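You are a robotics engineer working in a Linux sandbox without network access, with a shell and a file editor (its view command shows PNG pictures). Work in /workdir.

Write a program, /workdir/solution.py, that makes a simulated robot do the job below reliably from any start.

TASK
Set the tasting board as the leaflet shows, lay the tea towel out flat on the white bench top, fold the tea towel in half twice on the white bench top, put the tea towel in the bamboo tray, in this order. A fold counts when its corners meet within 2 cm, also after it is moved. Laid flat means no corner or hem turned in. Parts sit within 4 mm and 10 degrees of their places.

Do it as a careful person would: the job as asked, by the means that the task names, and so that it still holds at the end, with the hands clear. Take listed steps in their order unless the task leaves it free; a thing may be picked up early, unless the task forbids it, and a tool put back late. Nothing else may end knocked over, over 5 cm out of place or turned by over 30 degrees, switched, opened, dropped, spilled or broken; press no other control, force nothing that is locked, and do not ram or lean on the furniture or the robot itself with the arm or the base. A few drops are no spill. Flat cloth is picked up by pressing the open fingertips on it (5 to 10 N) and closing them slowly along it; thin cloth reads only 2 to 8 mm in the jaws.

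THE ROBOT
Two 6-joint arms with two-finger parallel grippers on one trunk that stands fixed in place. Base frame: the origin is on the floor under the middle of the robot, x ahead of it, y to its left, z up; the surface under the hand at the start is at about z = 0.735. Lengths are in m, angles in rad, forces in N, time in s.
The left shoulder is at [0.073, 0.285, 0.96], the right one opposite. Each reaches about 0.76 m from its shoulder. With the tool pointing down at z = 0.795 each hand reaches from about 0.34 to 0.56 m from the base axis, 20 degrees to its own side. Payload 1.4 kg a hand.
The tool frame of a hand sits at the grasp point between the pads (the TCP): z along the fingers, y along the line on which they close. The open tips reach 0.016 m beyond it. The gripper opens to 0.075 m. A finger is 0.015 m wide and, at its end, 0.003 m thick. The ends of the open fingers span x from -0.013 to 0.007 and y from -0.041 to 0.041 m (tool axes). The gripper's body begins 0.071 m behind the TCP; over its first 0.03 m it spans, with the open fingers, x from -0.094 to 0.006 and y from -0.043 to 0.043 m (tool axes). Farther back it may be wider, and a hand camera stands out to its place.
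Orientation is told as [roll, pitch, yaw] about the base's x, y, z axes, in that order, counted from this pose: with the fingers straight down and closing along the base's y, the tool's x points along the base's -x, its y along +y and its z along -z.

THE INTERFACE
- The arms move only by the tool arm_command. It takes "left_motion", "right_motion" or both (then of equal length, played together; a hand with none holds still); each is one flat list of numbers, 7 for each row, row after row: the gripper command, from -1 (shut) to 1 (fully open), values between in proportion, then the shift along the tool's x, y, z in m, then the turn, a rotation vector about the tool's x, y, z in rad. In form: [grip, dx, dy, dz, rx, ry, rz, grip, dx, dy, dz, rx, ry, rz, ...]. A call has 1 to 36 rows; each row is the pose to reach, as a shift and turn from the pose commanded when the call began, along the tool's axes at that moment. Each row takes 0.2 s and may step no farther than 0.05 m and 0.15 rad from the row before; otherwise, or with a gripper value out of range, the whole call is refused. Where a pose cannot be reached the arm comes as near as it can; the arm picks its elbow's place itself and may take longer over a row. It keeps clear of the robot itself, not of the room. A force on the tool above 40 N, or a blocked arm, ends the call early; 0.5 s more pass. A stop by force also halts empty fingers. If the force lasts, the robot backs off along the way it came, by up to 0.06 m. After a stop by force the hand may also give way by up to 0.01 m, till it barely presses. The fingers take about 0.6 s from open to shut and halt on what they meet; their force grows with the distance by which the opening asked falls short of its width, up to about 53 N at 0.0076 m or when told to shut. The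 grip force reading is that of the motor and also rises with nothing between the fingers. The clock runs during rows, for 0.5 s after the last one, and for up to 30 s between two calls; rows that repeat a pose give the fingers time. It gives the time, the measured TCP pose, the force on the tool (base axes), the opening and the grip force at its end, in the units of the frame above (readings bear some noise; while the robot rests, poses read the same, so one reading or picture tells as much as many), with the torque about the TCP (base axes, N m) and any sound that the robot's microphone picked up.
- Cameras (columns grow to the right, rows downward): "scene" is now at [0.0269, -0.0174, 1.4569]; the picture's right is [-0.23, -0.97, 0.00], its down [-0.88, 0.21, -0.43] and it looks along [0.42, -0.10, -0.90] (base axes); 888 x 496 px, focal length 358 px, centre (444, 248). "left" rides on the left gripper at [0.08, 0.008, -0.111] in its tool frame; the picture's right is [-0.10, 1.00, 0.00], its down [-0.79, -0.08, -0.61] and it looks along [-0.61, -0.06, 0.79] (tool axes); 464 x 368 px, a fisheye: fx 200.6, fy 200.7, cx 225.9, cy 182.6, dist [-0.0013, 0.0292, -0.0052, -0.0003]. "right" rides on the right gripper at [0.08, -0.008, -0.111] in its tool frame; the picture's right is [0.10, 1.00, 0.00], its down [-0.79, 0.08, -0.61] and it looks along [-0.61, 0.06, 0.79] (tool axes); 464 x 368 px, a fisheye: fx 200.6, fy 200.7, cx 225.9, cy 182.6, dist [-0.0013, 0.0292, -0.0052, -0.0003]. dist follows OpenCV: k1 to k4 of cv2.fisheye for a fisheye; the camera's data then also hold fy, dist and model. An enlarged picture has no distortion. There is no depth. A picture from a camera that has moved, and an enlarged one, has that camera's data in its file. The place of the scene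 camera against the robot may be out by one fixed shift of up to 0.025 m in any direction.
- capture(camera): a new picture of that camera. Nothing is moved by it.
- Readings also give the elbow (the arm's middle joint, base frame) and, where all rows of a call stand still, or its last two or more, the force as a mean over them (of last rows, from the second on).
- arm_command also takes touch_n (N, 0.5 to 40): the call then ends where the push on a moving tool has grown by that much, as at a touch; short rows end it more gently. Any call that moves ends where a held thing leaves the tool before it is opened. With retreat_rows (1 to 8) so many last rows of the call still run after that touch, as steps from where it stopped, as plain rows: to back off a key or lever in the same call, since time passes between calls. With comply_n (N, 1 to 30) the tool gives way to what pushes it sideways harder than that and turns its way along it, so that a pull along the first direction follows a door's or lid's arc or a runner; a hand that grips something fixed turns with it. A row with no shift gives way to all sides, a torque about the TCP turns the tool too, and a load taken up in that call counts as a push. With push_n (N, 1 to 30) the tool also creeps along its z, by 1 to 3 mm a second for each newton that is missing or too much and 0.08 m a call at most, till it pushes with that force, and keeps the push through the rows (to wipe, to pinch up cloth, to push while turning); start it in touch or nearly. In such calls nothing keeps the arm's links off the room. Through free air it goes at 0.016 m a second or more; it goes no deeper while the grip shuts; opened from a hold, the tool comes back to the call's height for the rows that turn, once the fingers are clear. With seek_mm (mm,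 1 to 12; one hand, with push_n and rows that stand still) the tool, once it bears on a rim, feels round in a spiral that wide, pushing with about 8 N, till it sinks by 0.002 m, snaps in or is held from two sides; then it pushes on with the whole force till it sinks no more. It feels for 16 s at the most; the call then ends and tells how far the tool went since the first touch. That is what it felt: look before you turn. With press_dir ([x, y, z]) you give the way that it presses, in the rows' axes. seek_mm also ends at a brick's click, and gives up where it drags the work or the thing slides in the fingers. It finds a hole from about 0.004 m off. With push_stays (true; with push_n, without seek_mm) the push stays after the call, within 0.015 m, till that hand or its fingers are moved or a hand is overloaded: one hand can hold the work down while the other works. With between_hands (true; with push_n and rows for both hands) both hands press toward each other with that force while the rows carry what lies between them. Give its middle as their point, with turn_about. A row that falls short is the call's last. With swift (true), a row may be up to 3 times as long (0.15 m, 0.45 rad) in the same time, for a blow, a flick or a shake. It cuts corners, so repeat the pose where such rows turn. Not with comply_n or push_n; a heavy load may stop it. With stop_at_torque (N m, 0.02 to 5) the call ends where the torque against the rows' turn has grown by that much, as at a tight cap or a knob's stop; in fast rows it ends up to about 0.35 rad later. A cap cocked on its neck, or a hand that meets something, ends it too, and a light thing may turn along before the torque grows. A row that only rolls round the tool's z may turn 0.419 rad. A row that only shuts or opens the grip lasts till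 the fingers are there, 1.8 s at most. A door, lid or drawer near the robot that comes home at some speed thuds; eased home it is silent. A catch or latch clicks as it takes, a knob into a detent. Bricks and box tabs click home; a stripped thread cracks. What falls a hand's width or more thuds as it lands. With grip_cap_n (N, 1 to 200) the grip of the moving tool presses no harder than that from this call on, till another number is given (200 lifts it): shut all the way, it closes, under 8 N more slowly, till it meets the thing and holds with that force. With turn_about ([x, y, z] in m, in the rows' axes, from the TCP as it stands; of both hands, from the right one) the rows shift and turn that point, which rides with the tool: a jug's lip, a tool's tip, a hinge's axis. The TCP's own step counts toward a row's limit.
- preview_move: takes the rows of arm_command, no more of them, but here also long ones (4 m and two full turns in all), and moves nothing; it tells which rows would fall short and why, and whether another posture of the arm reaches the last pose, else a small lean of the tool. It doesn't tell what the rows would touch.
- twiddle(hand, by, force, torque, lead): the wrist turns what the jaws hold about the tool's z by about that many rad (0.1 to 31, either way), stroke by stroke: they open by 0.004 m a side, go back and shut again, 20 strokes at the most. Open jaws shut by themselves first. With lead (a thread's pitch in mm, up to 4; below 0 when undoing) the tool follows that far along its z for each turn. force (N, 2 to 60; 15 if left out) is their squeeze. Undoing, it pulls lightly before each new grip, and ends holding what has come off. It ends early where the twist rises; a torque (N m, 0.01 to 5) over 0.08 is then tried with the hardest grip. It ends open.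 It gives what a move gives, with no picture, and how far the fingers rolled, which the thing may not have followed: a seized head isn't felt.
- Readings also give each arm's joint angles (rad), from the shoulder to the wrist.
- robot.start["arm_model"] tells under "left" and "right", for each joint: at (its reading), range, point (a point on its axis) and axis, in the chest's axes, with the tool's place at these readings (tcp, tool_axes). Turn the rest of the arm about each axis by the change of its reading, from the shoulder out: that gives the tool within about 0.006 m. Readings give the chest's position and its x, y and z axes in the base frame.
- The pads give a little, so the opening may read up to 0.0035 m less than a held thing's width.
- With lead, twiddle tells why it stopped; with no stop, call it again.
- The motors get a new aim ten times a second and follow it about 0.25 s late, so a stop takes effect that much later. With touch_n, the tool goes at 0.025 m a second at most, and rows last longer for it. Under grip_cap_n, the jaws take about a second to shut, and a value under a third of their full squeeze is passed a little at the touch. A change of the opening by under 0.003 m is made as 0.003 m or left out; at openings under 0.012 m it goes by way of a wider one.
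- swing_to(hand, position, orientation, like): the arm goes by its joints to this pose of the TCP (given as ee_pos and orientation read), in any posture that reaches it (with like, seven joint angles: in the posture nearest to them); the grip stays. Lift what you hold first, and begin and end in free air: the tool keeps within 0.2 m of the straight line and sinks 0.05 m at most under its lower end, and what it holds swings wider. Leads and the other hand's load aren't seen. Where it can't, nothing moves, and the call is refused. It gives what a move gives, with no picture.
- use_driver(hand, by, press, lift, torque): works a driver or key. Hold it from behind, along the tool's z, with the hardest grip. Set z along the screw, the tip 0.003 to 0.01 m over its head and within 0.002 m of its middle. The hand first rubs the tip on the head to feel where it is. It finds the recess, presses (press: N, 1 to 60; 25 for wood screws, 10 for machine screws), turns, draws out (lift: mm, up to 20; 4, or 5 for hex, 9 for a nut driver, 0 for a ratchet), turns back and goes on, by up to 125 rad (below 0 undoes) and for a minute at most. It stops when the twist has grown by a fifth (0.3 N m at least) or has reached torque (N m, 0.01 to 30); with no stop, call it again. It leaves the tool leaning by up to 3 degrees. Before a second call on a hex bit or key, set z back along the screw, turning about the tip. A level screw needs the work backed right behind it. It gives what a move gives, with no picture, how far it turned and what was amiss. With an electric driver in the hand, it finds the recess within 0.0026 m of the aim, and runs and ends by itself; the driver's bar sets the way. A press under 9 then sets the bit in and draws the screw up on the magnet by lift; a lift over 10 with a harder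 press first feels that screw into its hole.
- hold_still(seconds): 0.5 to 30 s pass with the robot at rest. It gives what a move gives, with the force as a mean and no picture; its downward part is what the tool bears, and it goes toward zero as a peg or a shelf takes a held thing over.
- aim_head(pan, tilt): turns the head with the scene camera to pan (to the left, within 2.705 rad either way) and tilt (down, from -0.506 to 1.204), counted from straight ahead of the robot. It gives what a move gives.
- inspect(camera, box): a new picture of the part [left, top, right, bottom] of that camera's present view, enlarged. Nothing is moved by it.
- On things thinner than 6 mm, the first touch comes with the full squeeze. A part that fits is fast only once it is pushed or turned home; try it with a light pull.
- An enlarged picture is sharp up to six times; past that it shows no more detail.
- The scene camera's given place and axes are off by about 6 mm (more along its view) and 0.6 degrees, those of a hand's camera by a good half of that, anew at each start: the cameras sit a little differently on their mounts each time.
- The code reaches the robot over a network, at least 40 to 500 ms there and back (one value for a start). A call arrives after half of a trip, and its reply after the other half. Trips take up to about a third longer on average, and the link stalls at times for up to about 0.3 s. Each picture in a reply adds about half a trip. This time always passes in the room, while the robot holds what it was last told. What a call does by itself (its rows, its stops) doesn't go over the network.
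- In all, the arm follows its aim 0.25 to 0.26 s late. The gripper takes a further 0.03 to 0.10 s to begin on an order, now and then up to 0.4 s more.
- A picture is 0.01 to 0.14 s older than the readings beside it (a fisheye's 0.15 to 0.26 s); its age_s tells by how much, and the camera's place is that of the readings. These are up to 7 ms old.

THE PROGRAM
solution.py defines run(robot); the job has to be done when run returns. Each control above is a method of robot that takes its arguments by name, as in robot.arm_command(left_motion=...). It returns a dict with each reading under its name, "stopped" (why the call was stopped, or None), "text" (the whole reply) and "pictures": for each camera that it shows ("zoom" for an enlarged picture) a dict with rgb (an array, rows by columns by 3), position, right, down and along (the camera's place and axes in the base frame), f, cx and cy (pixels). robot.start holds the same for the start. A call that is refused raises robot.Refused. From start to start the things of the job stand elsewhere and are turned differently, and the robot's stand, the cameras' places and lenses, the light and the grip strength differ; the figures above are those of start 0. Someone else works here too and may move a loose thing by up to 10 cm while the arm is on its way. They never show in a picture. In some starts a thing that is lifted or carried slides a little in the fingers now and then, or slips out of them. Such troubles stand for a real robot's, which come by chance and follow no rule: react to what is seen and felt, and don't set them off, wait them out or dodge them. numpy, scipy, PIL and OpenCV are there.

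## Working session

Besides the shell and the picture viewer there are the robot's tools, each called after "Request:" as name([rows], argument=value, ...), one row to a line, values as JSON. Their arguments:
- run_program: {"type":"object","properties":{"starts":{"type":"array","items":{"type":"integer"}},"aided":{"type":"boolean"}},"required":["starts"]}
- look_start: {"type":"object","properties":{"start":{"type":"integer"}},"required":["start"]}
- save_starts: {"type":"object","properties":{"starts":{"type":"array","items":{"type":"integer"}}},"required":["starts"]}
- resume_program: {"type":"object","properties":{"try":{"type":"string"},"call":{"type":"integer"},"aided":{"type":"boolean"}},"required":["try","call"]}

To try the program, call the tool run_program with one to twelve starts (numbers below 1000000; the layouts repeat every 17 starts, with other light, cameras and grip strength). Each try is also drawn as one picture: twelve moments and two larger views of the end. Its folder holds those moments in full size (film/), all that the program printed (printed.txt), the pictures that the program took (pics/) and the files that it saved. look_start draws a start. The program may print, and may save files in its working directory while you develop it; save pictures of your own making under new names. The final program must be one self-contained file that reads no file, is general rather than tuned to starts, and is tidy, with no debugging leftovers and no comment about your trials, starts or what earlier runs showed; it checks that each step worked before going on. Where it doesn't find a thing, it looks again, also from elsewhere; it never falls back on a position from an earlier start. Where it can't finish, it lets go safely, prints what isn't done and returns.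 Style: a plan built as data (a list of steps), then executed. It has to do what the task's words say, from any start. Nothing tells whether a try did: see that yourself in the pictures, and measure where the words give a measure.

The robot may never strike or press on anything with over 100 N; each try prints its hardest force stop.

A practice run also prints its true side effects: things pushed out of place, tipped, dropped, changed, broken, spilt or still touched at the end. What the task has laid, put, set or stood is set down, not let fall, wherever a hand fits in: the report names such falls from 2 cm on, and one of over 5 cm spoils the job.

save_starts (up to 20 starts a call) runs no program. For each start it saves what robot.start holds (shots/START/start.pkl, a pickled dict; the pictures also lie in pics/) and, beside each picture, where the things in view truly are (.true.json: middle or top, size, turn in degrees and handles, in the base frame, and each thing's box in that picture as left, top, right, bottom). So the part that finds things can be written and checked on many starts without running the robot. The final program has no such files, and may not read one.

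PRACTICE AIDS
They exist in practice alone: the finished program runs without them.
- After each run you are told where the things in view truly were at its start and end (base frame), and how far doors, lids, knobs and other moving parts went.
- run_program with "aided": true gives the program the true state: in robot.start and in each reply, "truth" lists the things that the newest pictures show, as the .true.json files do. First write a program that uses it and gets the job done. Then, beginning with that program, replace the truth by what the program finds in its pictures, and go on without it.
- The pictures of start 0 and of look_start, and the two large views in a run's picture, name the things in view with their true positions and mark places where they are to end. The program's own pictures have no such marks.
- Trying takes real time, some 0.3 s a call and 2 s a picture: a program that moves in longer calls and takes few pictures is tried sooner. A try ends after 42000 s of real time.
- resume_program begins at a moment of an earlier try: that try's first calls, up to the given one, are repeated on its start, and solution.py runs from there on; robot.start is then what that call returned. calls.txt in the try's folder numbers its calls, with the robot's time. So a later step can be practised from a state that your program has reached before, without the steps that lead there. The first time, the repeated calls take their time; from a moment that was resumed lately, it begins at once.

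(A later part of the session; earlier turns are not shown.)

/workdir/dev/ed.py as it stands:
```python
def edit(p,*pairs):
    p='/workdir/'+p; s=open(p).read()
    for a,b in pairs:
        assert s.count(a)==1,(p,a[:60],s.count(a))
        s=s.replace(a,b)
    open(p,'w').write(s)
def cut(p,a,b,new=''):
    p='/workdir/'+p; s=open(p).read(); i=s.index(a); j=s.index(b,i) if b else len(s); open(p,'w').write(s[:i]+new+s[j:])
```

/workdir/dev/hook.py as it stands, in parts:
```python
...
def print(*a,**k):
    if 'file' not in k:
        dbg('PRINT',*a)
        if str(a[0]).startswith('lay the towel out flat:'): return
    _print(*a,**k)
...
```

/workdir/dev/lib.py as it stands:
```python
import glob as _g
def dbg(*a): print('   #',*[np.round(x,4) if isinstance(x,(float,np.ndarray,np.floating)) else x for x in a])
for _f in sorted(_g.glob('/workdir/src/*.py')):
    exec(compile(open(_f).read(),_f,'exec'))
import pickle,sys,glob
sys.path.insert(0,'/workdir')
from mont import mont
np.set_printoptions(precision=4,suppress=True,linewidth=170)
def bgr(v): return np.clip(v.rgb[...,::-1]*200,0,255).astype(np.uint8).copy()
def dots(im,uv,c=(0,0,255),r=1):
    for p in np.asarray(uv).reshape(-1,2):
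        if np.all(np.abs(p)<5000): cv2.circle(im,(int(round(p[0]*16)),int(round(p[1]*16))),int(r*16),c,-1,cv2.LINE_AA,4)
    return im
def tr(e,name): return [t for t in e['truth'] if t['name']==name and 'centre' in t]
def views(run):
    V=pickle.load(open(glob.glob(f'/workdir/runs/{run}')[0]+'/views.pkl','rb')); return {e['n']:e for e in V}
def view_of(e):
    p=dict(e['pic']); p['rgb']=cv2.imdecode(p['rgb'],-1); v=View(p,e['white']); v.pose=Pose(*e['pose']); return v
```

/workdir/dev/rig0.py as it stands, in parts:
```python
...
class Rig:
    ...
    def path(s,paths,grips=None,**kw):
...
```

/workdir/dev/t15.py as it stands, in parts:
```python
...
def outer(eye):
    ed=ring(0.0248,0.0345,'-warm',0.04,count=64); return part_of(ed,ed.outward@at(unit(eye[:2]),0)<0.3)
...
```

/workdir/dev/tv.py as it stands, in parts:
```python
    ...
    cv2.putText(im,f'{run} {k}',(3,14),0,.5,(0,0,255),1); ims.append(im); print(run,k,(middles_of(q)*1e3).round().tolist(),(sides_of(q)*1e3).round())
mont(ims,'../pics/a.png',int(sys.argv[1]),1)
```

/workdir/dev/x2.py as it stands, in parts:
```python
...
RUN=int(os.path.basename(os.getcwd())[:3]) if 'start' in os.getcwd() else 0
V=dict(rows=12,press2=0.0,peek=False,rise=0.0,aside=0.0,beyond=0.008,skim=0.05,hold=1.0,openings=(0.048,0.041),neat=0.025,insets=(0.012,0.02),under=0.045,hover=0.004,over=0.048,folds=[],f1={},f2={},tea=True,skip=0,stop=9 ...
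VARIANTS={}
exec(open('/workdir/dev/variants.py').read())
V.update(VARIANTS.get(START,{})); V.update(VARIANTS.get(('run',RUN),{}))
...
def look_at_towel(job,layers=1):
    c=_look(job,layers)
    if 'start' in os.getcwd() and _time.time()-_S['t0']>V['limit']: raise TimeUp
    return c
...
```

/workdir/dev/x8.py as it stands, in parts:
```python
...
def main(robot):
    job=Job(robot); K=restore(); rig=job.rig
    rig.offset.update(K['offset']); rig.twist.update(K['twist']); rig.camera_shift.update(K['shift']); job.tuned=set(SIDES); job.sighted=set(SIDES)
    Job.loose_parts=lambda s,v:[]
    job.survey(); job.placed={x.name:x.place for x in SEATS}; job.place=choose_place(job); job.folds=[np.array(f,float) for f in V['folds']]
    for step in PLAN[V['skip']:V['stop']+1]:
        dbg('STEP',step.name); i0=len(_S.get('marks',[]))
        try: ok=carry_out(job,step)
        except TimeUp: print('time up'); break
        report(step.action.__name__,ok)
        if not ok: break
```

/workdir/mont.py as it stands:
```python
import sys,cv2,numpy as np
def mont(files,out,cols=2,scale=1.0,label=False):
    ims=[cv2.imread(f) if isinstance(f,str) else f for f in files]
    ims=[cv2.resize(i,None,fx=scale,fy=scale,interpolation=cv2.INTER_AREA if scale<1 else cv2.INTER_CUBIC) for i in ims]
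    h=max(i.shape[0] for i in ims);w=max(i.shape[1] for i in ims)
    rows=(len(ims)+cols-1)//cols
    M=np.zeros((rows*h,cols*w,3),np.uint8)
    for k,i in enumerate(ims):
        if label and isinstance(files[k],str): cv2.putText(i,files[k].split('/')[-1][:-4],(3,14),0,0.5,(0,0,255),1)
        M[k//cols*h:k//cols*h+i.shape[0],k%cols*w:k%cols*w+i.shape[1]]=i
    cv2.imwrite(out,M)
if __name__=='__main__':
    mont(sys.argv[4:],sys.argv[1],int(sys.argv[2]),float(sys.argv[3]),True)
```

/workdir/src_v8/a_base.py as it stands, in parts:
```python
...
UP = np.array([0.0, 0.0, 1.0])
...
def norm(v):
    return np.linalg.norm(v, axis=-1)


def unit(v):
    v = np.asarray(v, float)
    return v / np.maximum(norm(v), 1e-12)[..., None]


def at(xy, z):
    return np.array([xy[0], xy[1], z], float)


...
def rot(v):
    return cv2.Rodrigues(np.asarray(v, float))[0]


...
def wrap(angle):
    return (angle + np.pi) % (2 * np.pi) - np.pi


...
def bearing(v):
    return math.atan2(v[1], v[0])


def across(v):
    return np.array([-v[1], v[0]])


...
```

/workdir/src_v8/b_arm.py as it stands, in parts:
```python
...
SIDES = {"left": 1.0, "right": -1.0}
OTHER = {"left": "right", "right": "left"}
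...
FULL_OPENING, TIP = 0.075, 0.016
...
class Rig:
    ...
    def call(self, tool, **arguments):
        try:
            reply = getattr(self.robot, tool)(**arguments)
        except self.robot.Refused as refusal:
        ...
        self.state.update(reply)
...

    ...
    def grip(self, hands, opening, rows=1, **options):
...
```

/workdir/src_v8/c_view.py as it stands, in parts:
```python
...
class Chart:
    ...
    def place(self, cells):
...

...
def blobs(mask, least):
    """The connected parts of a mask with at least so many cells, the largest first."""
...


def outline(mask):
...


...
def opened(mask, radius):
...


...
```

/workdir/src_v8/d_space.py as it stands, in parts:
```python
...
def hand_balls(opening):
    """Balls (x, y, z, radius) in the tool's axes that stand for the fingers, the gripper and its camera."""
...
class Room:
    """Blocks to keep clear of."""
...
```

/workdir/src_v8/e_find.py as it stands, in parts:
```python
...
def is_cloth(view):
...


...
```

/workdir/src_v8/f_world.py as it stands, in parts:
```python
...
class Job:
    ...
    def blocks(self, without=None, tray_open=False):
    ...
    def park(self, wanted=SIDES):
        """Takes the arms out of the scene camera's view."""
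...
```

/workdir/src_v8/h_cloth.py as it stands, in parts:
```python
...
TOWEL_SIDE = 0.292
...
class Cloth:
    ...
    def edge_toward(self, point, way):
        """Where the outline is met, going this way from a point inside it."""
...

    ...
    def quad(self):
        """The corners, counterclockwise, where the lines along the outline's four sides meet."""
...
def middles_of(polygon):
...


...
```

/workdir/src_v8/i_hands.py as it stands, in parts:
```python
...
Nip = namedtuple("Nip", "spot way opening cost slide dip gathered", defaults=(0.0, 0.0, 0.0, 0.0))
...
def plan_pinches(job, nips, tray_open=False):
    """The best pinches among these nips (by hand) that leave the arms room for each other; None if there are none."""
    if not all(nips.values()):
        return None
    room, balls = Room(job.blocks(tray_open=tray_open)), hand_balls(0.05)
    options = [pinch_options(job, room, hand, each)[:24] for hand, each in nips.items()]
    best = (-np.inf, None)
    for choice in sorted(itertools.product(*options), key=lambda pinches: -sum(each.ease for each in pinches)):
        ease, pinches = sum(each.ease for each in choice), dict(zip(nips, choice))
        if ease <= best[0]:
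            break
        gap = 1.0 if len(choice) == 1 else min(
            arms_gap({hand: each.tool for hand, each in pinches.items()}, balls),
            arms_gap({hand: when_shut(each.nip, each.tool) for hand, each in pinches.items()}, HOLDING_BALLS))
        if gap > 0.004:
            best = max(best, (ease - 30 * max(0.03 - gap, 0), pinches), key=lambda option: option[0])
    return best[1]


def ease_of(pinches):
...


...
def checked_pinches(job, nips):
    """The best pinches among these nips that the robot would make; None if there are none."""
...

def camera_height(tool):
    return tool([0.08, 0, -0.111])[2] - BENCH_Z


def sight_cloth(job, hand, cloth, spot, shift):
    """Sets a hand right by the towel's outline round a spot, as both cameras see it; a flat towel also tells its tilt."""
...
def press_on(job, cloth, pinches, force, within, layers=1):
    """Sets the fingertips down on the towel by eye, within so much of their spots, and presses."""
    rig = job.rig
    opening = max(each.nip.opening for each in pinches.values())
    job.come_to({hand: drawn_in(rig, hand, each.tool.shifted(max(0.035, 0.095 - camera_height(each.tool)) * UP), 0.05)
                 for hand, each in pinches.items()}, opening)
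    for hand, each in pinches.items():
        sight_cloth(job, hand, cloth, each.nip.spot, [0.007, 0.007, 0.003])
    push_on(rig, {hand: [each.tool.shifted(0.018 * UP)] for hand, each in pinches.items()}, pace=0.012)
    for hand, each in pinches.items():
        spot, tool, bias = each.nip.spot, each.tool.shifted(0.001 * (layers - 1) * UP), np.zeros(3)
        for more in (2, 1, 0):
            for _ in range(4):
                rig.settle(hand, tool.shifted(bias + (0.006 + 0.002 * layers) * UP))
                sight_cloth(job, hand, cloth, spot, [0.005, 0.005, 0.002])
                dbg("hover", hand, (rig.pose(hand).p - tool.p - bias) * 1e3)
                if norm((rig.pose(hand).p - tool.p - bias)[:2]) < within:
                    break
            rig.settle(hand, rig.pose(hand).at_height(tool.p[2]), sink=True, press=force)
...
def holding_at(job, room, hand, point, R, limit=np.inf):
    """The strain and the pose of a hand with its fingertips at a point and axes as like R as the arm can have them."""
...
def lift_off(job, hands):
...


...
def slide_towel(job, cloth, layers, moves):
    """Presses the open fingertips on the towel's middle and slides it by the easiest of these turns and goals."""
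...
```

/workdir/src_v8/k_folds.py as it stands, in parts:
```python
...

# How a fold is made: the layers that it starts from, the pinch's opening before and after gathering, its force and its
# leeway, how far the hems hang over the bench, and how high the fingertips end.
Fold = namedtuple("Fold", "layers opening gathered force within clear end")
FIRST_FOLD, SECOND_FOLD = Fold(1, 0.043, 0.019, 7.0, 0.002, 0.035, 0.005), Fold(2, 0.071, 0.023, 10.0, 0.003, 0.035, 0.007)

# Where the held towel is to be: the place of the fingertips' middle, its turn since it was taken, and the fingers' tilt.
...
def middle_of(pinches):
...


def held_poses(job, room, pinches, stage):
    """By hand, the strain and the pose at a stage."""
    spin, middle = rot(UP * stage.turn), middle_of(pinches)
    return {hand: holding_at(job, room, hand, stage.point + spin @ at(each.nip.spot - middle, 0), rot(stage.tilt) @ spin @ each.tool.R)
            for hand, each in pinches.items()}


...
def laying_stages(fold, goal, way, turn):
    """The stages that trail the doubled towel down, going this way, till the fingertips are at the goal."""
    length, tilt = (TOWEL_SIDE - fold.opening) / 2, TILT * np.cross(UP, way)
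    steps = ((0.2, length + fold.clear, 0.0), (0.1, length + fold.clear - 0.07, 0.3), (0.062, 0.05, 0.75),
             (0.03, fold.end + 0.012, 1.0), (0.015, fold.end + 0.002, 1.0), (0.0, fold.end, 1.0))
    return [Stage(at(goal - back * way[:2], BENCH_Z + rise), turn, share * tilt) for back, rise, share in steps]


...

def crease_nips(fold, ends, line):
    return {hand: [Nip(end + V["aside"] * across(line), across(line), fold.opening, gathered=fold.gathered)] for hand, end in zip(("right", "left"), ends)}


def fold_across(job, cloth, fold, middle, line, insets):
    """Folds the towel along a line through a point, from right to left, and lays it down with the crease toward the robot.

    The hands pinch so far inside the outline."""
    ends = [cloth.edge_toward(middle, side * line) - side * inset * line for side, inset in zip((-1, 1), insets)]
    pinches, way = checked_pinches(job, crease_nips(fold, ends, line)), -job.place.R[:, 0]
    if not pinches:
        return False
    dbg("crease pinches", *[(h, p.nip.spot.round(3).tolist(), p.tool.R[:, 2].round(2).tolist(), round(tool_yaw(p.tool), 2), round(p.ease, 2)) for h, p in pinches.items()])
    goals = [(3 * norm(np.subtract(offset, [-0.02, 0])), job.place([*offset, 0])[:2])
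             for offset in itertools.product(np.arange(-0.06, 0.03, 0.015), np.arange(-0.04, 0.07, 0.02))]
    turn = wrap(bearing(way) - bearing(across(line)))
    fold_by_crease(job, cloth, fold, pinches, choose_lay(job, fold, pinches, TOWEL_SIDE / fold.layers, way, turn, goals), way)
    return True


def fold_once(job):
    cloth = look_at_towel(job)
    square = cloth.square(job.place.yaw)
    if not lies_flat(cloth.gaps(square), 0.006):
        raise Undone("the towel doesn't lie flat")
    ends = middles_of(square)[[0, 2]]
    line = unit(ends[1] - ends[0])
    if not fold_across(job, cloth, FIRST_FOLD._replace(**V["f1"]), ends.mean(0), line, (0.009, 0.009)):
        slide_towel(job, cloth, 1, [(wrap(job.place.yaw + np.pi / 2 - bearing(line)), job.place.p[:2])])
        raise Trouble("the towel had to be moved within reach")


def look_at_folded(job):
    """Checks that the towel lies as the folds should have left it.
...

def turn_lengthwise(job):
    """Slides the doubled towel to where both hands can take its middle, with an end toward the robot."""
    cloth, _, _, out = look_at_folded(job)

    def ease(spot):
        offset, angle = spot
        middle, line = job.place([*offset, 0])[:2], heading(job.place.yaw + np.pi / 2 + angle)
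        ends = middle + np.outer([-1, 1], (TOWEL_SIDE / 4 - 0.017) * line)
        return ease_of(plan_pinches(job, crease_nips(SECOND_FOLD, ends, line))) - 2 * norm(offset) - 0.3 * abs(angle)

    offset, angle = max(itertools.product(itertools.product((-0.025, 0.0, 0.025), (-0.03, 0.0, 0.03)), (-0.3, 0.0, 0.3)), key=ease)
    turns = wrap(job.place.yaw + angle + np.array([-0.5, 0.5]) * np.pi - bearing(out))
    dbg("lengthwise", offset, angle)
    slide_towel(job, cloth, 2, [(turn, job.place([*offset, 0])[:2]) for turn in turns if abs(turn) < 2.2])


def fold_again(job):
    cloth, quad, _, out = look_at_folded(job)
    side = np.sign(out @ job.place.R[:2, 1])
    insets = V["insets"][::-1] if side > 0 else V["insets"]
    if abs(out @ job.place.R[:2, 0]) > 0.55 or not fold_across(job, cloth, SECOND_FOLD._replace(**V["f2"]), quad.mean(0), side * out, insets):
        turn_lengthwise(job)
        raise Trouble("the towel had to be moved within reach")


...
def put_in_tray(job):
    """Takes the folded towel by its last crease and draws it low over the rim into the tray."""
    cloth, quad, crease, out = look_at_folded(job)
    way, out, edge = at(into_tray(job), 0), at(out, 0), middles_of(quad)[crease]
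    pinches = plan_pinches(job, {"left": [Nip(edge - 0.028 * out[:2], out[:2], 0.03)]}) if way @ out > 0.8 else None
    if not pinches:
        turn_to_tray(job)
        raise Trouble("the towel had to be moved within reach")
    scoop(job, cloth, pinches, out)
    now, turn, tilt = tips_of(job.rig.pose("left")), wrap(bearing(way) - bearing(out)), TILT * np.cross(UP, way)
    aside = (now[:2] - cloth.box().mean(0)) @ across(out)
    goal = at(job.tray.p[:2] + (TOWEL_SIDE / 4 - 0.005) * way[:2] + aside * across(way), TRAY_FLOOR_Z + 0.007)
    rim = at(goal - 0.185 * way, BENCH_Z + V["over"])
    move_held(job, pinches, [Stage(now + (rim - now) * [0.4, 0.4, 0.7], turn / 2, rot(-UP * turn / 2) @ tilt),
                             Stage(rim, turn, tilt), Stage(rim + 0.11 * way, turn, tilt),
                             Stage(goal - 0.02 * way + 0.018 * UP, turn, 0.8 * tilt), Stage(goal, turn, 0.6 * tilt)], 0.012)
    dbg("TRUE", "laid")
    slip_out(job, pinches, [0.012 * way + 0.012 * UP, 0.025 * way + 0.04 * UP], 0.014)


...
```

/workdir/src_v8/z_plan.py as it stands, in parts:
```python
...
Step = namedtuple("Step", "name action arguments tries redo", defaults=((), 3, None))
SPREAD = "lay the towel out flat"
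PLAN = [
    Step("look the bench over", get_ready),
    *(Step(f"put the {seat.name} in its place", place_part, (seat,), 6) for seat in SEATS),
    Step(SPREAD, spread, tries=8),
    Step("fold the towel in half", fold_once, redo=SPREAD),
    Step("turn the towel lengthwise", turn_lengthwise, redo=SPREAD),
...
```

```bash
cd /workdir/dev; cat > /tmp/e.py <<'E'
import sys; sys.path.insert(0,'/workdir/dev')
from ed import *
edit('src/i_hands.py',
('''    for hand, each in pinches.items():
        sight_cloth(job, hand, cloth, each.nip.spot, [0.007, 0.007, 0.003])
''','''    for hand, each in pinches.items():
        if each.nip.opening < opening:
            rig.grip([hand], each.nip.opening)
        sight_cloth(job, hand, cloth, each.nip.spot, [0.007, 0.007, 0.003])
'''),
("    room, balls = Room(job.blocks(tray_open=tray_open)), hand_balls(0.05)","    room, balls = Room(job.blocks(tray_open=tray_open)), hand_balls(0.05)"))
edit('src/k_folds.py',
('''# How a fold is made: the layers that it starts from, the pinch's opening before and after gathering, its force and its
# leeway, how far the hems hang over the bench, and how high the fingertips end.
Fold = namedtuple("Fold", "layers opening gathered force within clear end")
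FIRST_FOLD, SECOND_FOLD = Fold(1, 0.043, 0.019, 7.0, 0.002, 0.035, 0.005), Fold(2, 0.071, 0.023, 10.0, 0.003, 0.035, 0.007)
''','''# How a fold is made: the layers that it starts from; for both ends of its crease, the pinch's opening and how far inside
# the outline it is; the opening at which the fingers stop pressing, their force and their leeway; how far the hems hang
# over the bench, and how high the fingertips end.
Fold = namedtuple("Fold", "layers openings insets gathered force within clear end")
FIRST_FOLD = Fold(1, (0.039, 0.039), (0.009, 0.009), 0.013, 7.0, 0.002, 0.035, 0.005)
SECOND_FOLD = Fold(2, (0.067, 0.067), (0.012, 0.02), 0.013, 10.0, 0.003, 0.035, 0.007)
'''),
('''    spin, middle = rot(UP * stage.turn), middle_of(pinches)
    return {hand: holding_at(job, room, hand, stage.point + spin @ at(each.nip.spot - middle, 0), rot(stage.tilt) @ spin @ each.tool.R)
            for hand, each in pinches.items()}
''','''    spin, middle, widest = rot(UP * stage.turn), middle_of(pinches), max(each.nip.opening for each in pinches.values())
    points = {hand: stage.point + spin @ at(each.nip.spot - middle, 0) + (widest - each.nip.opening) / 2 * rot(1.7 * stage.tilt) @ UP
              for hand, each in pinches.items()}
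    return {hand: holding_at(job, room, hand, points[hand], rot(stage.tilt) @ spin @ each.tool.R) for hand, each in pinches.items()}
'''),
("(TOWEL_SIDE - fold.opening) / 2,","(TOWEL_SIDE - max(fold.openings)) / 2,"))
cut('src/k_folds.py','def crease_nips','    if not pinches:\n        return False','''def crease_nips(fold, ends):
    """By hand, the nips on the line between two points of the outline."""
    line = unit(ends[1] - ends[0])
    hands = ("right", "left") if line[1] > 0 else ("left", "right")
    return {hand: [Nip(end + side * inset * line, across(line), opening, gathered=fold.gathered)]
            for hand, end, side, inset, opening in zip(hands, ends, (1, -1), fold.insets, fold.openings)}


def fold_across(job, cloth, fold, ends):
    """Folds the towel along the line through two points, and lays it down with the crease toward the robot."""
    middle, line = ends.mean(0), unit(ends[1] - ends[0])
    ends = [cloth.edge_toward(middle, side * line) for side in (-1, 1)]
    pinches, way = checked_pinches(job, crease_nips(fold, ends)), -job.place.R[:, 0]
''')
edit('src/k_folds.py',
("    turn = wrap(bearing(way) - bearing(across(line)))\n","    turn = wrap(2 * (bearing(way) - bearing(across(line)))) / 2\n"),
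('''    line = unit(ends[1] - ends[0])
    if not fold_across(job, cloth, FIRST_FOLD._replace(**V["f1"]), ends.mean(0), line, (0.009, 0.009)):
        slide_towel(job, cloth, 1, [(wrap(job.place.yaw + np.pi / 2 - bearing(line)), job.place.p[:2])])
''','''    if not fold_across(job, cloth, FIRST_FOLD._replace(**V["f1"]), ends):
        slide_towel(job, cloth, 1, [(wrap(job.place.yaw + np.pi / 2 - bearing(ends[1] - ends[0])), job.place.p[:2])])
'''),
('''        ends = middle + np.outer([-1, 1], (TOWEL_SIDE / 4 - 0.017) * line)
        return ease_of(plan_pinches(job, crease_nips(SECOND_FOLD, ends, line))) - 2 * norm(offset) - 0.3 * abs(angle)
''','''        ends = middle + np.outer([-1, 1], TOWEL_SIDE / 4 * line)
        return ease_of(plan_pinches(job, crease_nips(SECOND_FOLD, ends))) - 2 * norm(offset) - 0.3 * abs(angle)
'''),
('''    cloth, quad, _, out = look_at_folded(job)
    side = np.sign(out @ job.place.R[:2, 1])
    insets = V["insets"][::-1] if side > 0 else V["insets"]
    if abs(out @ job.place.R[:2, 0]) > 0.55 or not fold_across(job, cloth, SECOND_FOLD._replace(**V["f2"]), quad.mean(0), side * out, insets):
''','''    cloth, quad, crease, out = look_at_folded(job)
    ends = middles_of(quad)[[crease, crease - 2]]
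    if abs(out @ job.place.R[:2, 0]) > 0.55 or not fold_across(job, cloth, SECOND_FOLD._replace(**V["f2"]), ends):
'''))
edit('dev/x8.py',("        if not ok: break","        if not ok: break\n    if V['last']: look_at_towel(job,4)"))
E
python3 /tmp/e.py; sed -i 's/V=dict(rows=12,/V=dict(last=True,rows=12,/; s/aside=0.0,//; s/insets=(0.012,0.02),//' x2.py
grep -n "np.array(f,float)\|V\[\"insets\|V\[\"aside" ../src/*.py
cat > variants.py <<'E'
V.update(src='037_start208',folds=[[0,1]],skip=9,stop=9,peek=True)
VARIANTS={('run',49):dict(f2=dict(insets=(0.026,0.016))),
('run',50):dict(f2=dict(insets=(0.024,0.018),openings=(0.039,0.067)))}
E
python3 build.py x2.py x8.py; sed -n 1,30p mock.py | head -50
```

```text
2761 lines
"""kinematic dry run of the towel steps on synthetic towels"""
import lib
from t16 import *
import json,time
exec(open('x2.py').read().split('class TimeUp')[0]); lib.V=V
exec(open('mockbot.py').read())
if __name__=='__main__':
    lib.dbg=lambda *a:None
    W=views('010_start2'); heap=cloth_of(view_of(W[292]))
    for s in [int(a) for a in sys.argv[1:]]:
        rb,job=setup(s%17)
        if s%17==14: job.leaflet=None
        job.park(); job.place=P=choose_place(job); print(s,P.p[:2].round(2),end=' ')
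        h=TOWEL_SIDE/2; rect=lambda x0,x1,y0,y1:P(lifted([[x0,y0],[x1,y0],[x1,y1],[x0,y1]],0))[:,:2]
        def lay(c): job.park(); lay_out(job,c,choose_corners(job,c,0.048,0),INSET)
        def over(c,f=turn_over,d=INSET):
            job.park(); p=hem_pinches(job,c,c.square(P.yaw))
            if not p[0]: raise Trouble('no hem')
            f(job,c,*p)
        def strokes(c,near):
            sq=c.square(P.yaw,near); out=''
            for g in c.gaps(sq):
                if flaw(g)>1: job.park(); out+='y' if stroke(job,c,sq,g) else 'N'
            if 'N' in out: raise Trouble(out)
        if os.environ.get('HEAP'): trial('heap',rb,lay,heap); trial('round',rb,bring_round,job,heap)
        rb.verbose=len(sys.argv)==2; trial('over',rb,over,synth(rect(-h,h,-h,h))); trial('hemlay',rb,over,synth(rect(-h,h,-h,h)),lay_out,0.024); cl=P.p[0]-0.26-h
        e=0.03; 0 and trial('ears',rb,strokes,synth(P(lifted([[-h,-h+e],[-h+e,-h],[h-e,-h],[h,-h+e],[h,h-e],[h-e,h],[-h+e,h],[-h,h-e]],0))[:,:2]),None)
        0 and trial('hem',rb,strokes,synth(rect(-h-min(cl,.05),h-.032-min(cl,.05),-h,h)),1)
        L={}; pl=choose_lay
        def spy(job,fold,p,w,way,turn,goals): L['p']=pl(job,fold,p,w,way,turn,goals); L['way']=way; L['pin']=p; return L['p']
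```

Request:
resume_program(try="037_start208", call=610, aided=true)

```text
start 208: the program ran to its end; ended at 704 s after 51 calls; force stops 0; side effects: none; picture: runs/049_start208/film.png
truly, at the start (base frame, m): tasting board middle [0.51, -0.305, 0.743], turned -103.0 degrees; clay teapot middle [0.367, -0.268, 0.759], turned -95.0 degrees; teapot lid middle [0.352, -0.449, 0.748], turned -165.0 degrees; tasting cup middle [0.278, -0.165, 0.752], turned 171.0 degrees; tasting cup middle [0.276, -0.255, 0.752], turned -40.0 degrees; tasting cup middle [0.267, -0.462, 0.752], turned -27.0 degrees; tea towel middle [0.461, -0.006, 0.75], its own corners [[0.495, 0.115, 0.736], [0.422, 0.025, 0.736], [0.474, -0.104, 0.736], [0.529, 0.009, 0.736]], 31% lying open; white bench top top [0.57, -0.01, 0.735], turned -90.0 degrees; bamboo tray top [0.41, 0.325, 0.739], turned -90.0 degrees; bamboo tray middle [0.41, 0.325, 0.746], turned -90.0 degrees
truly, at the end (base frame, m): tasting board middle [0.51, -0.305, 0.743], turned -103.0 degrees; clay teapot middle [0.546, -0.315, 0.769], turned -103.0 degrees; teapot lid middle [0.547, -0.313, 0.799], turned -38.0 degrees; tasting cup middle [0.473, -0.296, 0.762], turned -141.0 degrees; tasting cup middle [0.487, -0.231, 0.762], turned -41.0 degrees; tasting cup middle [0.457, -0.361, 0.762], turned -39.0 degrees; tea towel middle [0.441, -0.003, 0.741], its own corners [[0.51, -0.087, 0.739], [0.508, -0.083, 0.736], [0.512, -0.059, 0.736], [0.49, -0.067, 0.737]], 28% lying open; white bench top top [0.57, -0.01, 0.735], turned -90.0 degrees; bamboo tray top [0.41, 0.325, 0.739], turned -90.0 degrees
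fold_agai  0.28 [24 28 28] t=185
real 192 clock 703.6 calls 50
```

Request:
resume_program(try="037_start208", call=610, aided=true)

```text
start 208: the program ran to its end; ended at 704 s after 52 calls; force stops 0; side effects: none; picture: runs/050_start208/film.png
truly, at the start (base frame, m): tasting board middle [0.51, -0.305, 0.743], turned -103.0 degrees; clay teapot middle [0.367, -0.268, 0.759], turned -95.0 degrees; teapot lid middle [0.352, -0.449, 0.748], turned -165.0 degrees; tasting cup middle [0.278, -0.165, 0.752], turned 171.0 degrees; tasting cup middle [0.276, -0.255, 0.752], turned -40.0 degrees; tasting cup middle [0.267, -0.462, 0.752], turned -27.0 degrees; tea towel middle [0.461, -0.006, 0.75], its own corners [[0.495, 0.115, 0.736], [0.422, 0.025, 0.736], [0.474, -0.104, 0.736], [0.529, 0.009, 0.736]], 31% lying open; white bench top top [0.57, -0.01, 0.735], turned -90.0 degrees; bamboo tray top [0.41, 0.325, 0.739], turned -90.0 degrees; bamboo tray middle [0.41, 0.325, 0.746], turned -90.0 degrees
truly, at the end (base frame, m): tasting board middle [0.51, -0.305, 0.743], turned -103.0 degrees; clay teapot middle [0.546, -0.315, 0.769], turned -103.0 degrees; teapot lid middle [0.547, -0.313, 0.799], turned -38.0 degrees; tasting cup middle [0.473, -0.296, 0.762], turned -141.0 degrees; tasting cup middle [0.487, -0.231, 0.762], turned -41.0 degrees; tasting cup middle [0.457, -0.361, 0.762], turned -39.0 degrees; tea towel middle [0.455, -0.004, 0.741], its own corners [[0.529, -0.082, 0.739], [0.53, -0.078, 0.736], [0.528, -0.055, 0.736], [0.516, -0.057, 0.736]], 28% lying open; white bench top top [0.57, -0.01, 0.735], turned -90.0 degrees; bamboo tray top [0.41, 0.325, 0.739], turned -90.0 degrees
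fold_agai  0.28 [25 27 28] t=194
real 200 clock 703.8 calls 51
```

```bash
cd /workdir/dev; python3 t50.py 049 050 | grep -v "opened\|look\|ready"; grep -h "crease pinches\| pressed [rl]\|STOP" ../runs/049*/dbg.txt ../runs/050*/dbg.txt | cut -c1-200
cat > hv.py <<'E'
from lib import *
# hv.py RUN... : last four hand views and the last scene view of each run, one row each
rows=[]
for run in sys.argv[1:]:
    V=views(run+'*'); ks=[k for k in sorted(V) if V[k]['cam']!='scene'][-4:]; ims=[]
    for k in ks:
        im=cv2.imdecode(V[k]['pic']['rgb'],-1)[...,::-1][40:260,120:340]; im=np.clip((im/255.)**0.7*290,0,255).astype(np.uint8)[::-1,::-1]
        im=cv2.resize(im,(330,330),interpolation=cv2.INTER_CUBIC); cv2.putText(im,f"{run} {k} {V[k]['cam']}",(3,14),0,.5,(0,0,255),1); ims.append(im)
    v=view_of(V[max(V)]); px=np.argwhere(blobs(opened(is_cloth(v),2),50)[0]); lo,hi=px.min(0),px.max(0); c=(lo+hi)/2; s=165/((hi-lo).max()/2+12)
    ims.append(cv2.warpAffine(np.clip(v.rgb[...,::-1]*300,0,255).astype(np.uint8),np.array([[s,0,165-s*c[1]],[0,s,165-s*c[0]]]),(330,330),flags=cv2.INTER_CUBIC))
    rows.append(np.hstack(ims))
cv2.imwrite('../pics/a.png',np.vstack(rows))
E
python3 hv.py 049 050
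```

```text
049_start208
 order near-top near-bot far-top far-bot; along -143 -149 142 139 | line -119 -119 -133 -127 z   3   1   2   1
  gathered in  28  29  30  29 | line  -7  -9   4   3 w 122 112
  shut     in  29  30  32  30 | line  -3  -6   2   2 w  41  41
  lifted   in  43  43  29  27 | line  -6  -9   3   2 w  41  41
  hung     u  -12  -4  10   7 | line   9  13 -15  -7 z   5  -6   1  -1 w  41  41
  laid     u  -15   7   5   3 | line   7  15 -13 -10 z   0  -1   3  -1 w  39  41
  out      u  -15   7   5   3 | line   7  15 -13  -9 z   0  -1   2  -1 w 138 139
050_start208
 order near-top near-bot far-top far-bot; along -142 -149 142 139 | line -125 -125 -128 -123 z   3   1   2   1
  gathered in  30  32  32  31 | line -15 -16 -16 -15 w 131 121
  shut     in  37  36  34  34 | line -16 -17 -16 -15 w  19  41
  lifted   in  40  38  35  34 | line  -8  -9 -20 -19 w  19  41
  hung     u   -6  -3   5   4 | line  15   9 -17  -8 z   1  -2   1   0 w  19  41
  laid     u   -8   4   2   3 | line  12  13 -14 -10 z  -1  -1   3  -1 w  19  41
  out      u   -8   4   2   3 | line  12  13 -14 -10 z  -1  -1   2  -1 w 145 139
   5  636.9 crease pinches ('left', [0.432, 0.06], [0.02, -0.66, -0.75], -1.54, np.float64(0.34)) ('right', [0.435, -0.045], [-0.02, 0.72, -0.7], 1.6, np.float64(0.12))
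  22  663.4 pressed left 1.5503 [-3.56   4.554  0.   ] [-0.7, 0.3, 11.1]
  26  670.5 pressed right -1.4468 [ 1.184 -2.138  0.   ] [-2.3, -1.2, 11.7]
   5  636.9 crease pinches ('left', [0.432, 0.062], [0.02, -0.66, -0.75], -1.54, np.float64(0.34)) ('right', [0.435, -0.043], [-0.02, 0.72, -0.7], 1.6, np.float64(0.19))
  23  664.2 pressed left 1.7589 [1.263 4.353 0.   ] [-0.9, 1.4, 9.7]
  27  671.3 pressed right -1.1793 [ 1.292 -1.789  0.   ] [-1.6, -0.7, 12.5]
```

View /workdir/pics/a.png

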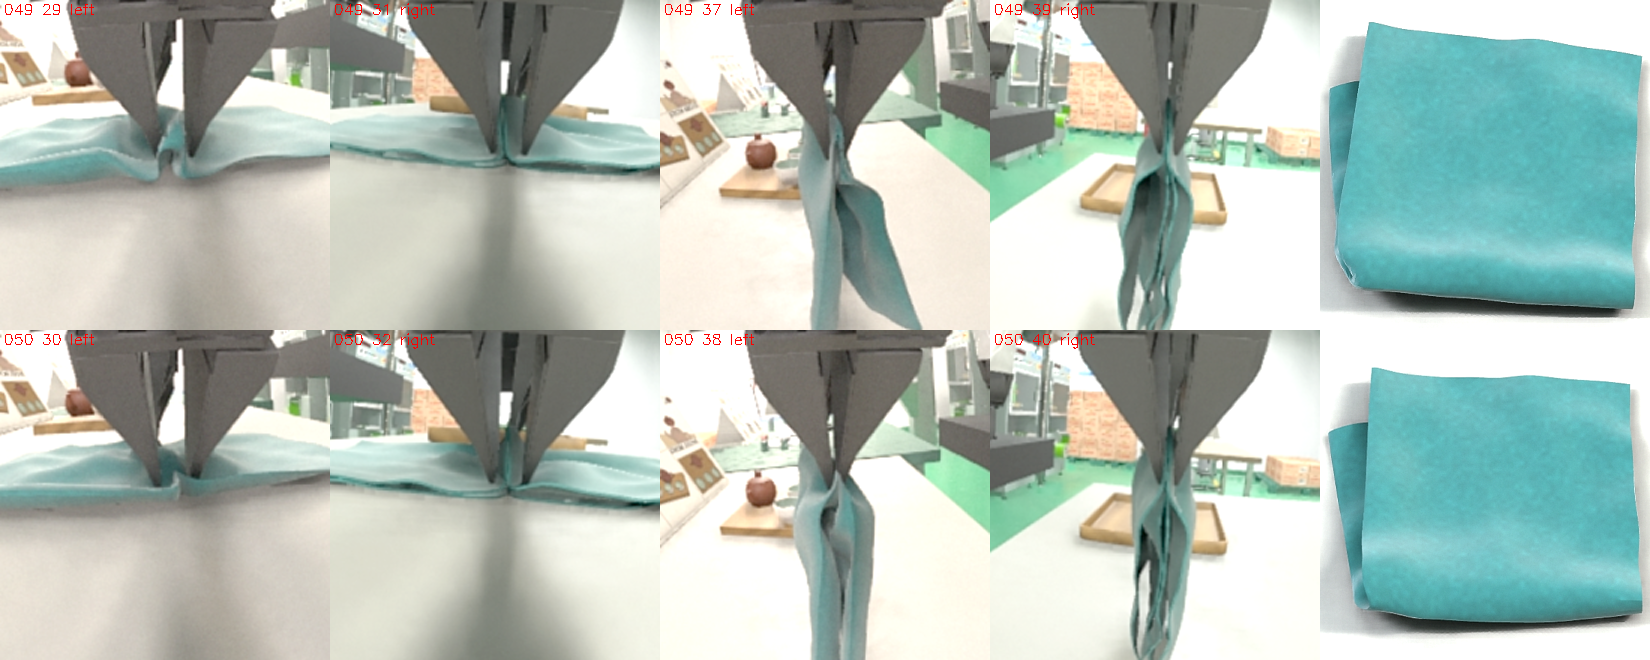

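```bash
cd /workdir/dev; grep -h "cloth seen\|hover\| pressed" ../runs/050*/dbg.txt | cut -c1-170; cat ov.py; python3 -c "
from lib import *
V=views('050*'); print([(k,V[k]['cam']) for k in sorted(V)])"
```

```text
  10  650.6 cloth seen left [-2.681 -9.144  1.081] [ 0.246 -1.071 -1.092] 0.7183
  12  651.8 cloth seen right [ 3.611  8.757 -6.681] [ 1.428 -0.293  0.996] 0.7736
  16  656.5 cloth seen left [-1.404  2.288 -0.179] [-0.025 -0.008 -0.146] 0.5683
  16  656.5 hover left [ 5.475 -0.092 11.839]
  19  659.5 cloth seen left [-2.418 -0.617  0.161] [ 0.141 -0.213 -0.036] 0.5407
  19  659.5 hover left [ 4.587  2.493 10.241]
  22  662.4 cloth seen left [-1.095 -1.111 -0.36 ] [-0.308 -0.097  0.258] 0.5704
  22  662.4 hover left [ 2.063  2.153 10.241]
  23  664.2 pressed left 1.7589 [1.263 4.353 0.   ] [-0.9, 1.4, 9.7]
  24  666.0 hover right [ 6.192 -2.289 15.079]
  25  667.8 hover right [ 3.692 -1.689 12.579]
  26  669.5 hover right [ 1.892 -1.089 11.479]
  27  671.3 pressed right -1.1793 [ 1.292 -1.789  0.   ] [-1.6, -0.7, 12.5]
  27  671.3 TRUE pressed 0.51 0.748 [[579, -52, 737], [576, -47, 736], [288, -59, 736], [295, -59, 738]] ('l', [432, 66, 737], 38.9) ('r', [436, -45, 737], 65.5)
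"""ov.py RUN look_n n,n,.. : hand views with the towel's outline"""
from t16 import *
run=sys.argv[1]; W=views(run); c=cloth_of(view_of(W[int(sys.argv[2])])); ims=[]
for n in map(int,sys.argv[3].split(',')):
    v=view_of(W[n]); im=cv2.resize(bgr(v),None,fx=1.5,fy=1.5,interpolation=cv2.INTER_CUBIC); dots(im,(v.project(lifted(c.line[::4],BENCH_Z+.002))+.5)*1.5-.5,r=0.8); cv2.putText(im,str(n),(5,20),0,.7,(0,0,255),2); ims.append(im)
while len(ims)%2: ims.append(ims[0]*0)
cv2.imwrite('/workdir/pics/a.png',np.vstack([np.hstack(ims[i:i+2]) for i in range(0,len(ims),2)]))
[(1, 'scene'), (2, 'scene'), (3, 'scene'), (4, 'scene'), (5, 'scene'), (10, 'left'), (12, 'right'), (16, 'left'), (19, 'left'), (22, 'left'), (30, 'left'), (32, 'right'), (38, 'left'), (40, 'right'), (49, 'scene'), (50, 'scene'), (51, 'scene')]
```

```bash
cd /workdir/dev; python3 ov.py 050_start208 5 10,12,22,30
```

```text
(no output)
```

View /workdir/pics/a.png

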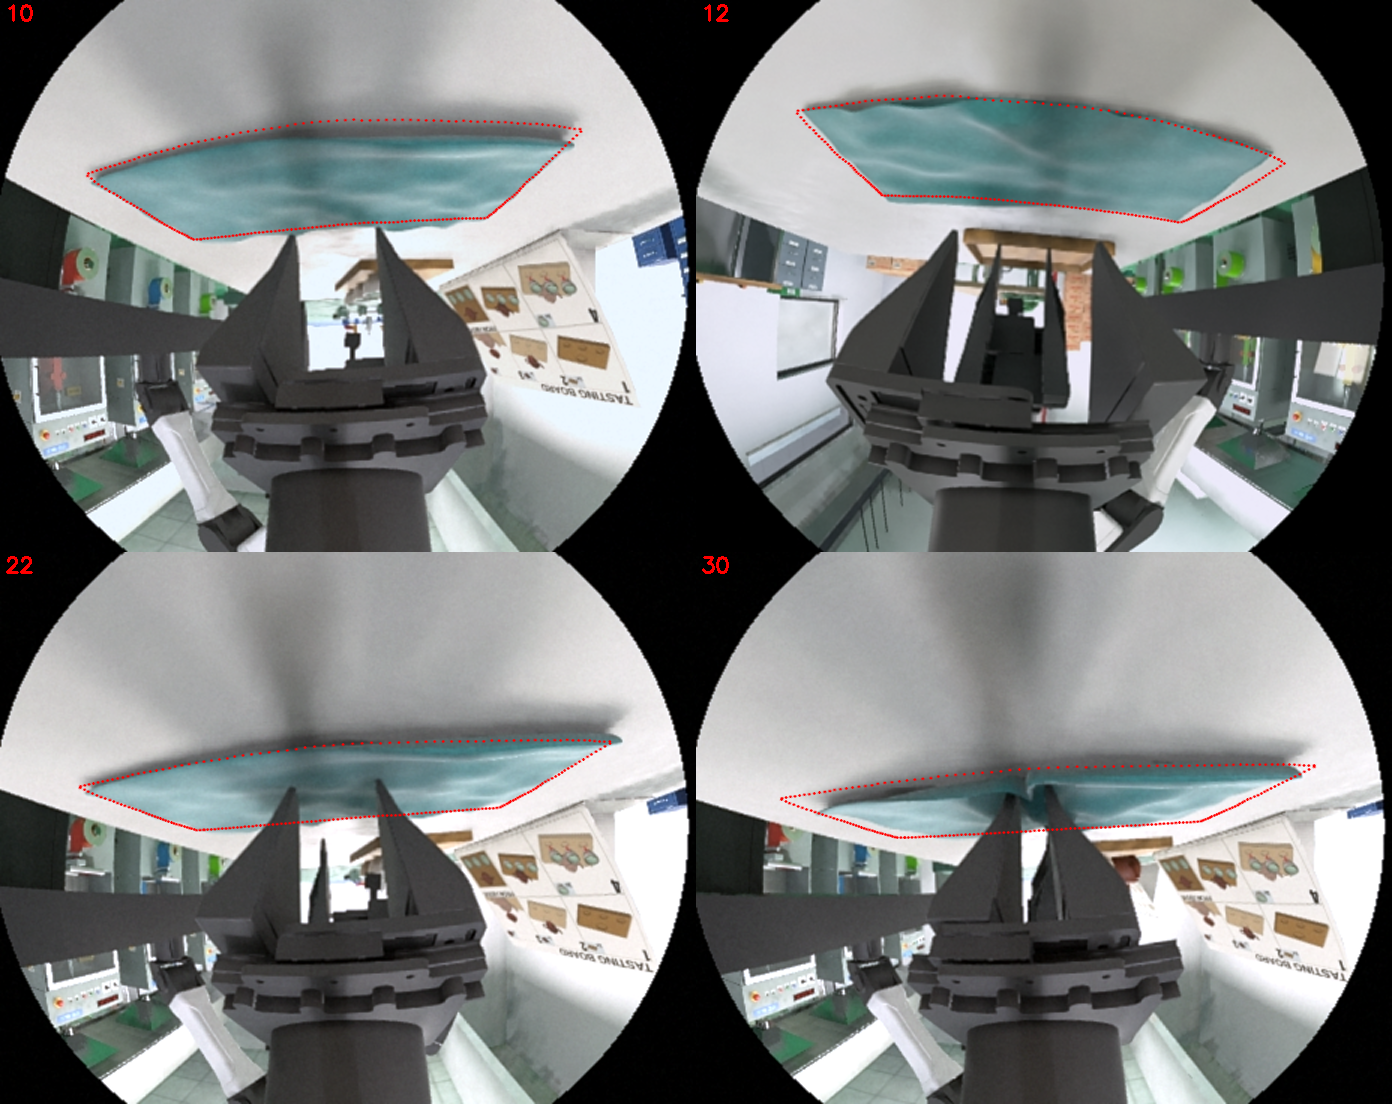

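```bash
cd /workdir; sed -n 1,108p src/f_world.py; cat src/z_plan.py
```

```text
# ---------------------------------------------------------------- what is where

BRISK = {"pace": 0.044, "turn": 0.135}
OPEN_HAND = hand_balls(0.05)


def parked(hand):
    return Pose(np.array([0.06, 0.56 * SIDES[hand], 0.97]), tool_axes(1.5 * SIDES[hand]))


def part_blocks(part):
    pose, kind = upright(part.pose.p, part.pose.yaw), part.kind
    base = pose.p[2]
    if kind is LID:
        return [Block(pose, np.zeros(2), kind.radius, base + 0.013), Block(pose, np.zeros(2), 0.007, base + kind.height)]
    blocks = [Block(pose, np.zeros(2), kind.radius, base + kind.height)]
    if kind is POT:
        blocks.append(Block(pose, np.array([0.048, 0.0]), 0.005, base + 0.045))
    return blocks


class Job:
    """The robot and what is known of the bench."""

    def __init__(self, robot):
        self.rig = Rig(robot)
        self.bench = self.board = self.leaflet = self.tray = None
        self.placed = {}  # by seat name: the part's pose in the board's axes
        self.loose, self.cloth_blocks = [], []
        self.held = {}  # by hand: the part in it, posed in the tool's axes
        self.tuned = set()  # the hands whose cameras have been set against their fingers
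        self.sighted = set()  # the hands that have been set right by the board or the tray
        self.failed = []  # ways of taking hold that came to nothing
        self.outer = {}  # by hand that holds the towel's edge: the side of the outer finger along the tool's y
        self.place = None  # where the towel is laid out; x points away from the robot
        self.folds = []  # for each fold, the way from the loose edges to its crease
        self.chance = np.random.default_rng(0)

    def blocks(self, without=None, tray_open=False):
        blocks = [*ROBOT_BLOCKS, Block(self.board, BOARD_HALF, 0.0, BOARD_Z)]
        if self.leaflet:
            blocks.append(self.leaflet)
        if self.tray and tray_open:
            wall = upright([TRAY_HALF[0] - 0.004, 0, 0])
            blocks += [Block(self.tray @ upright([0, 0, 0], side * np.pi / 2) @ wall, np.array([0.004, TRAY_HALF[1]]), 0.0,
                             TRAY_RIM_Z) for side in range(4)]
        elif self.tray:
            blocks.append(Block(self.tray, TRAY_HALF, 0.0, TRAY_RIM_Z))
        return blocks + [block for part in self.on_board() + self.loose if part is not without
                         for block in part_blocks(part)]

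    def on_board(self):
        return [Part(seat.kind, self.board @ self.placed[seat.name]) for seat in SEATS if seat.name in self.placed]

    def in_open(self, point, margin):
        """Whether a point is on the bench, and neither on nor behind the leaflet."""
        behind = self.leaflet and beyond_edge(self.leaflet.pose @ upright([0.3, 0, 0]),
                                              self.leaflet.half + [0.31, 0.1], point) < 0
        return beyond_edge(self.bench, BENCH_HALF, point) < -margin and not behind

    def over(self, hand, pose, z, least=0.05):
        """A pose at a height over another, drawn in till it is in reach and clear of the leaflet."""
        pose = drawn_in(self.rig, hand, pose.at_height(z), least)
        for _ in range(24 if self.leaflet else 0):
            if Room([self.leaflet]).gap(pose, OPEN_HAND) > 0.02:
                break
            pose = pose.shifted(-0.005 * at(heading(facing_out(hand, pose.p)), 0))
        return pose

    def round_to(self, hand, a, b):
        """The way of an empty hand between two poses well over the bench."""
        return [self.over(hand, pose, pose.p[2], 0.0) for pose in way_round(self.rig, hand, a, b)]

    def rising(self, hand):
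        """The way that lifts an empty hand well over the things on the bench."""
        pose = self.rig.pose(hand)
        return [self.over(hand, pose, z) for z in (0.83, 0.9) if z > pose.p[2] + 0.015] or [pose]

    def park(self, wanted=SIDES):
        """Takes the arms out of the scene camera's view."""
        rig = self.rig
        hands = [hand for hand in wanted if norm(rig.pose(hand).p - parked(hand).p) > 0.05]
        for hand in [hand for hand in hands if not rig.elbow_up(hand)]:
            rig.swing(hand, parked(hand))
            hands.remove(hand)
        ways = {hand: self.rising(hand) for hand in hands}
        if ways:
            rig.move({hand: way + self.round_to(hand, way[-1], parked(hand)) for hand, way in ways.items()}, **BRISK)
        for hand in [hand for hand in wanted if hand in rig.unsure]:
            rig.swing(hand, parked(hand))

    def way_to(self, hand, pose):
        """The way of an empty hand to well over a pose."""
        up = self.rising(hand)
        return up + self.round_to(hand, up[-1], self.over(hand, pose, max(pose.p[2], 0.9), 0.3))

    def parted(self, poses):
        """Poses of the hands, moved aside toward their shoulders as far as it takes for them to rise and turn freely."""
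        balls, room = hand_balls(0.04), Room(self.blocks())
        for _ in range(15 if len(poses) > 1 else 0):
            if arms_gap(poses, balls) > 0.06:
                break
            steps = {hand: pose.shifted(0.01 * at(unit((shoulder(hand) - pose.p)[:2] + [0.25, 0]), 0))
                     for hand, pose in poses.items()}
            poses = {hand: step if room.gap(step, balls) > 0.015 and self.rig.slack(hand, step) > 0.02 else poses[hand]
                     for hand, step in steps.items()}
        return poses

# ---------------------------------------------------------------- the plan

def get_ready(job):
    with contextlib.suppress(Trouble, AttributeError):
        job.rig.call("aim_head", pan=0.0, tilt=1.05)
    job.survey()


def finish(job):
    job.park()


def let_go_safely(job):
    """Sets down what the hands hold and lifts them clear."""
    rig = job.rig
    shut = [hand for hand in SIDES if hand not in job.held and rig.opening[hand] < 0.001]
    if job.place and shut:
        put_cloth_down(job, shut)
    for hand in SIDES:
        if hand in job.held and rig.width(hand) > job.held[hand].kind.width - 0.008:
            kind, held = job.held[hand]
            now = rig.pose(hand) @ held
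            spots = [p for p in free_spots(job, kind) if rig.slack(hand, tool_for(job, hand, Pose(p, now.R))) > 0.3]
            stand_on_bench(job, hand, upright(min(spots, key=lambda p: norm(p - now.p), default=at(now.p, BENCH_Z)), now.yaw))
        job.held.pop(hand, None)
        if rig.pose(hand).p[2] < 0.885:
            rig.grip([hand], min(max(rig.width(hand) + 0.01, rig.opening[hand]), FULL_OPENING))
            rig.move({hand: job.rising(hand)})


# A step is tried so many times. Where it finds the work before it undone, the plan goes back to the step named by redo.
Step = namedtuple("Step", "name action arguments tries redo", defaults=((), 3, None))
SPREAD = "lay the towel out flat"
PLAN = [
    Step("look the bench over", get_ready),
    *(Step(f"put the {seat.name} in its place", place_part, (seat,), 6) for seat in SEATS),
    Step(SPREAD, spread, tries=8),
    Step("fold the towel in half", fold_once, redo=SPREAD),
    Step("turn the towel lengthwise", turn_lengthwise, redo=SPREAD),
    Step("fold the towel in half again", fold_again, redo=SPREAD),
    Step("turn the towel to the tray", turn_to_tray, redo=SPREAD),
    Step("put the towel in the tray", put_in_tray, tries=4, redo=SPREAD),
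    Step("check the towel in the tray", check_tray),
    Step("take the hands clear", finish),
]
FRESH_STARTS = 6


def carry_out(job, step):
    for _ in range(step.tries):
        try:
            step.action(job, *step.arguments)
            return True
        except Trouble as trouble:
            print(f"{step.name}: {trouble}")
            with contextlib.suppress(Trouble):
                let_go_safely(job)
            if isinstance(trouble, Undone):
                break
    return False


def run(robot):
    job, names = Job(robot), [step.name for step in PLAN]
    number, fresh_starts = 0, FRESH_STARTS
    while number < len(PLAN):
        step = PLAN[number]
        dbg("STEP", step.name)
        if carry_out(job, step):
            number += 1
        elif step.redo and fresh_starts:
            number, fresh_starts = names.index(step.redo), fresh_starts - 1
        else:
            print("Not done:", "; ".join(names[number:]))
            return
    print("Done.")
```

```bash
cd /workdir/dev; cat > /tmp/e.py <<'E'
import sys; sys.path.insert(0,'/workdir/dev')
from ed import *
edit('src/k_folds.py',
('def turn_lengthwise(job):','''def press_crease(job):
    """Presses the fingertips on the first crease, which the fold leaves standing up."""
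    cloth, quad, crease, out = look_at_folded(job)
    for share in (0.21, 0.79):
        spot = quad[crease] + share * (quad[crease - 3] - quad[crease]) - V["crease_in"] * out
        pinches = easiest_pinch(job, [Nip(spot, across(out), FULL_OPENING)])
        if pinches:
            press_on(job, cloth, pinches, 9.0, 0.01, 2)
            job.rig.call("hold_still", seconds=V["hold"])
            lift_off(job, pinches)


def turn_lengthwise(job):'''))
edit('src/i_hands.py',('def camera_height(tool):','''def easiest_pinch(job, nips):
    """The best pinch among these nips for either hand, with the other one out of the way; None if there is none."""
    hands = sorted(SIDES, key=lambda hand: -ease_of(plan_pinches(job, {hand: nips})))
    for hand in hands:
        job.park([OTHER[hand]])
        pinches = checked_pinches(job, {hand: nips})
        if pinches:
            return pinches
    return None


def camera_height(tool):'''))
edit('src/z_plan.py',('    Step("turn the towel lengthwise"','    Step("press the crease flat", press_crease, redo=SPREAD),\n    Step("turn the towel lengthwise"'))
edit('dev/x8.py',("for step in PLAN[V['skip']:V['stop']+1]:","for step in [next(s for s in PLAN if s.action.__name__==a) for a in V['steps']]:"))
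E
python3 /tmp/e.py; sed -i 's/V=dict(last=True,/V=dict(crease_in=0.005,last=True,/' x2.py
cat > variants.py <<'E'
V.update(src='037_start208',folds=[[0,1]],steps=['press_crease','fold_again'],peek=True)
VARIANTS={('run',51):dict(f2=dict(insets=(0.014,0.019))),
('run',52):dict(f2=dict(insets=(0.02,0.018),openings=(0.039,0.067)))}
E
python3 build.py x2.py x8.py
```

```text
2785 lines
```

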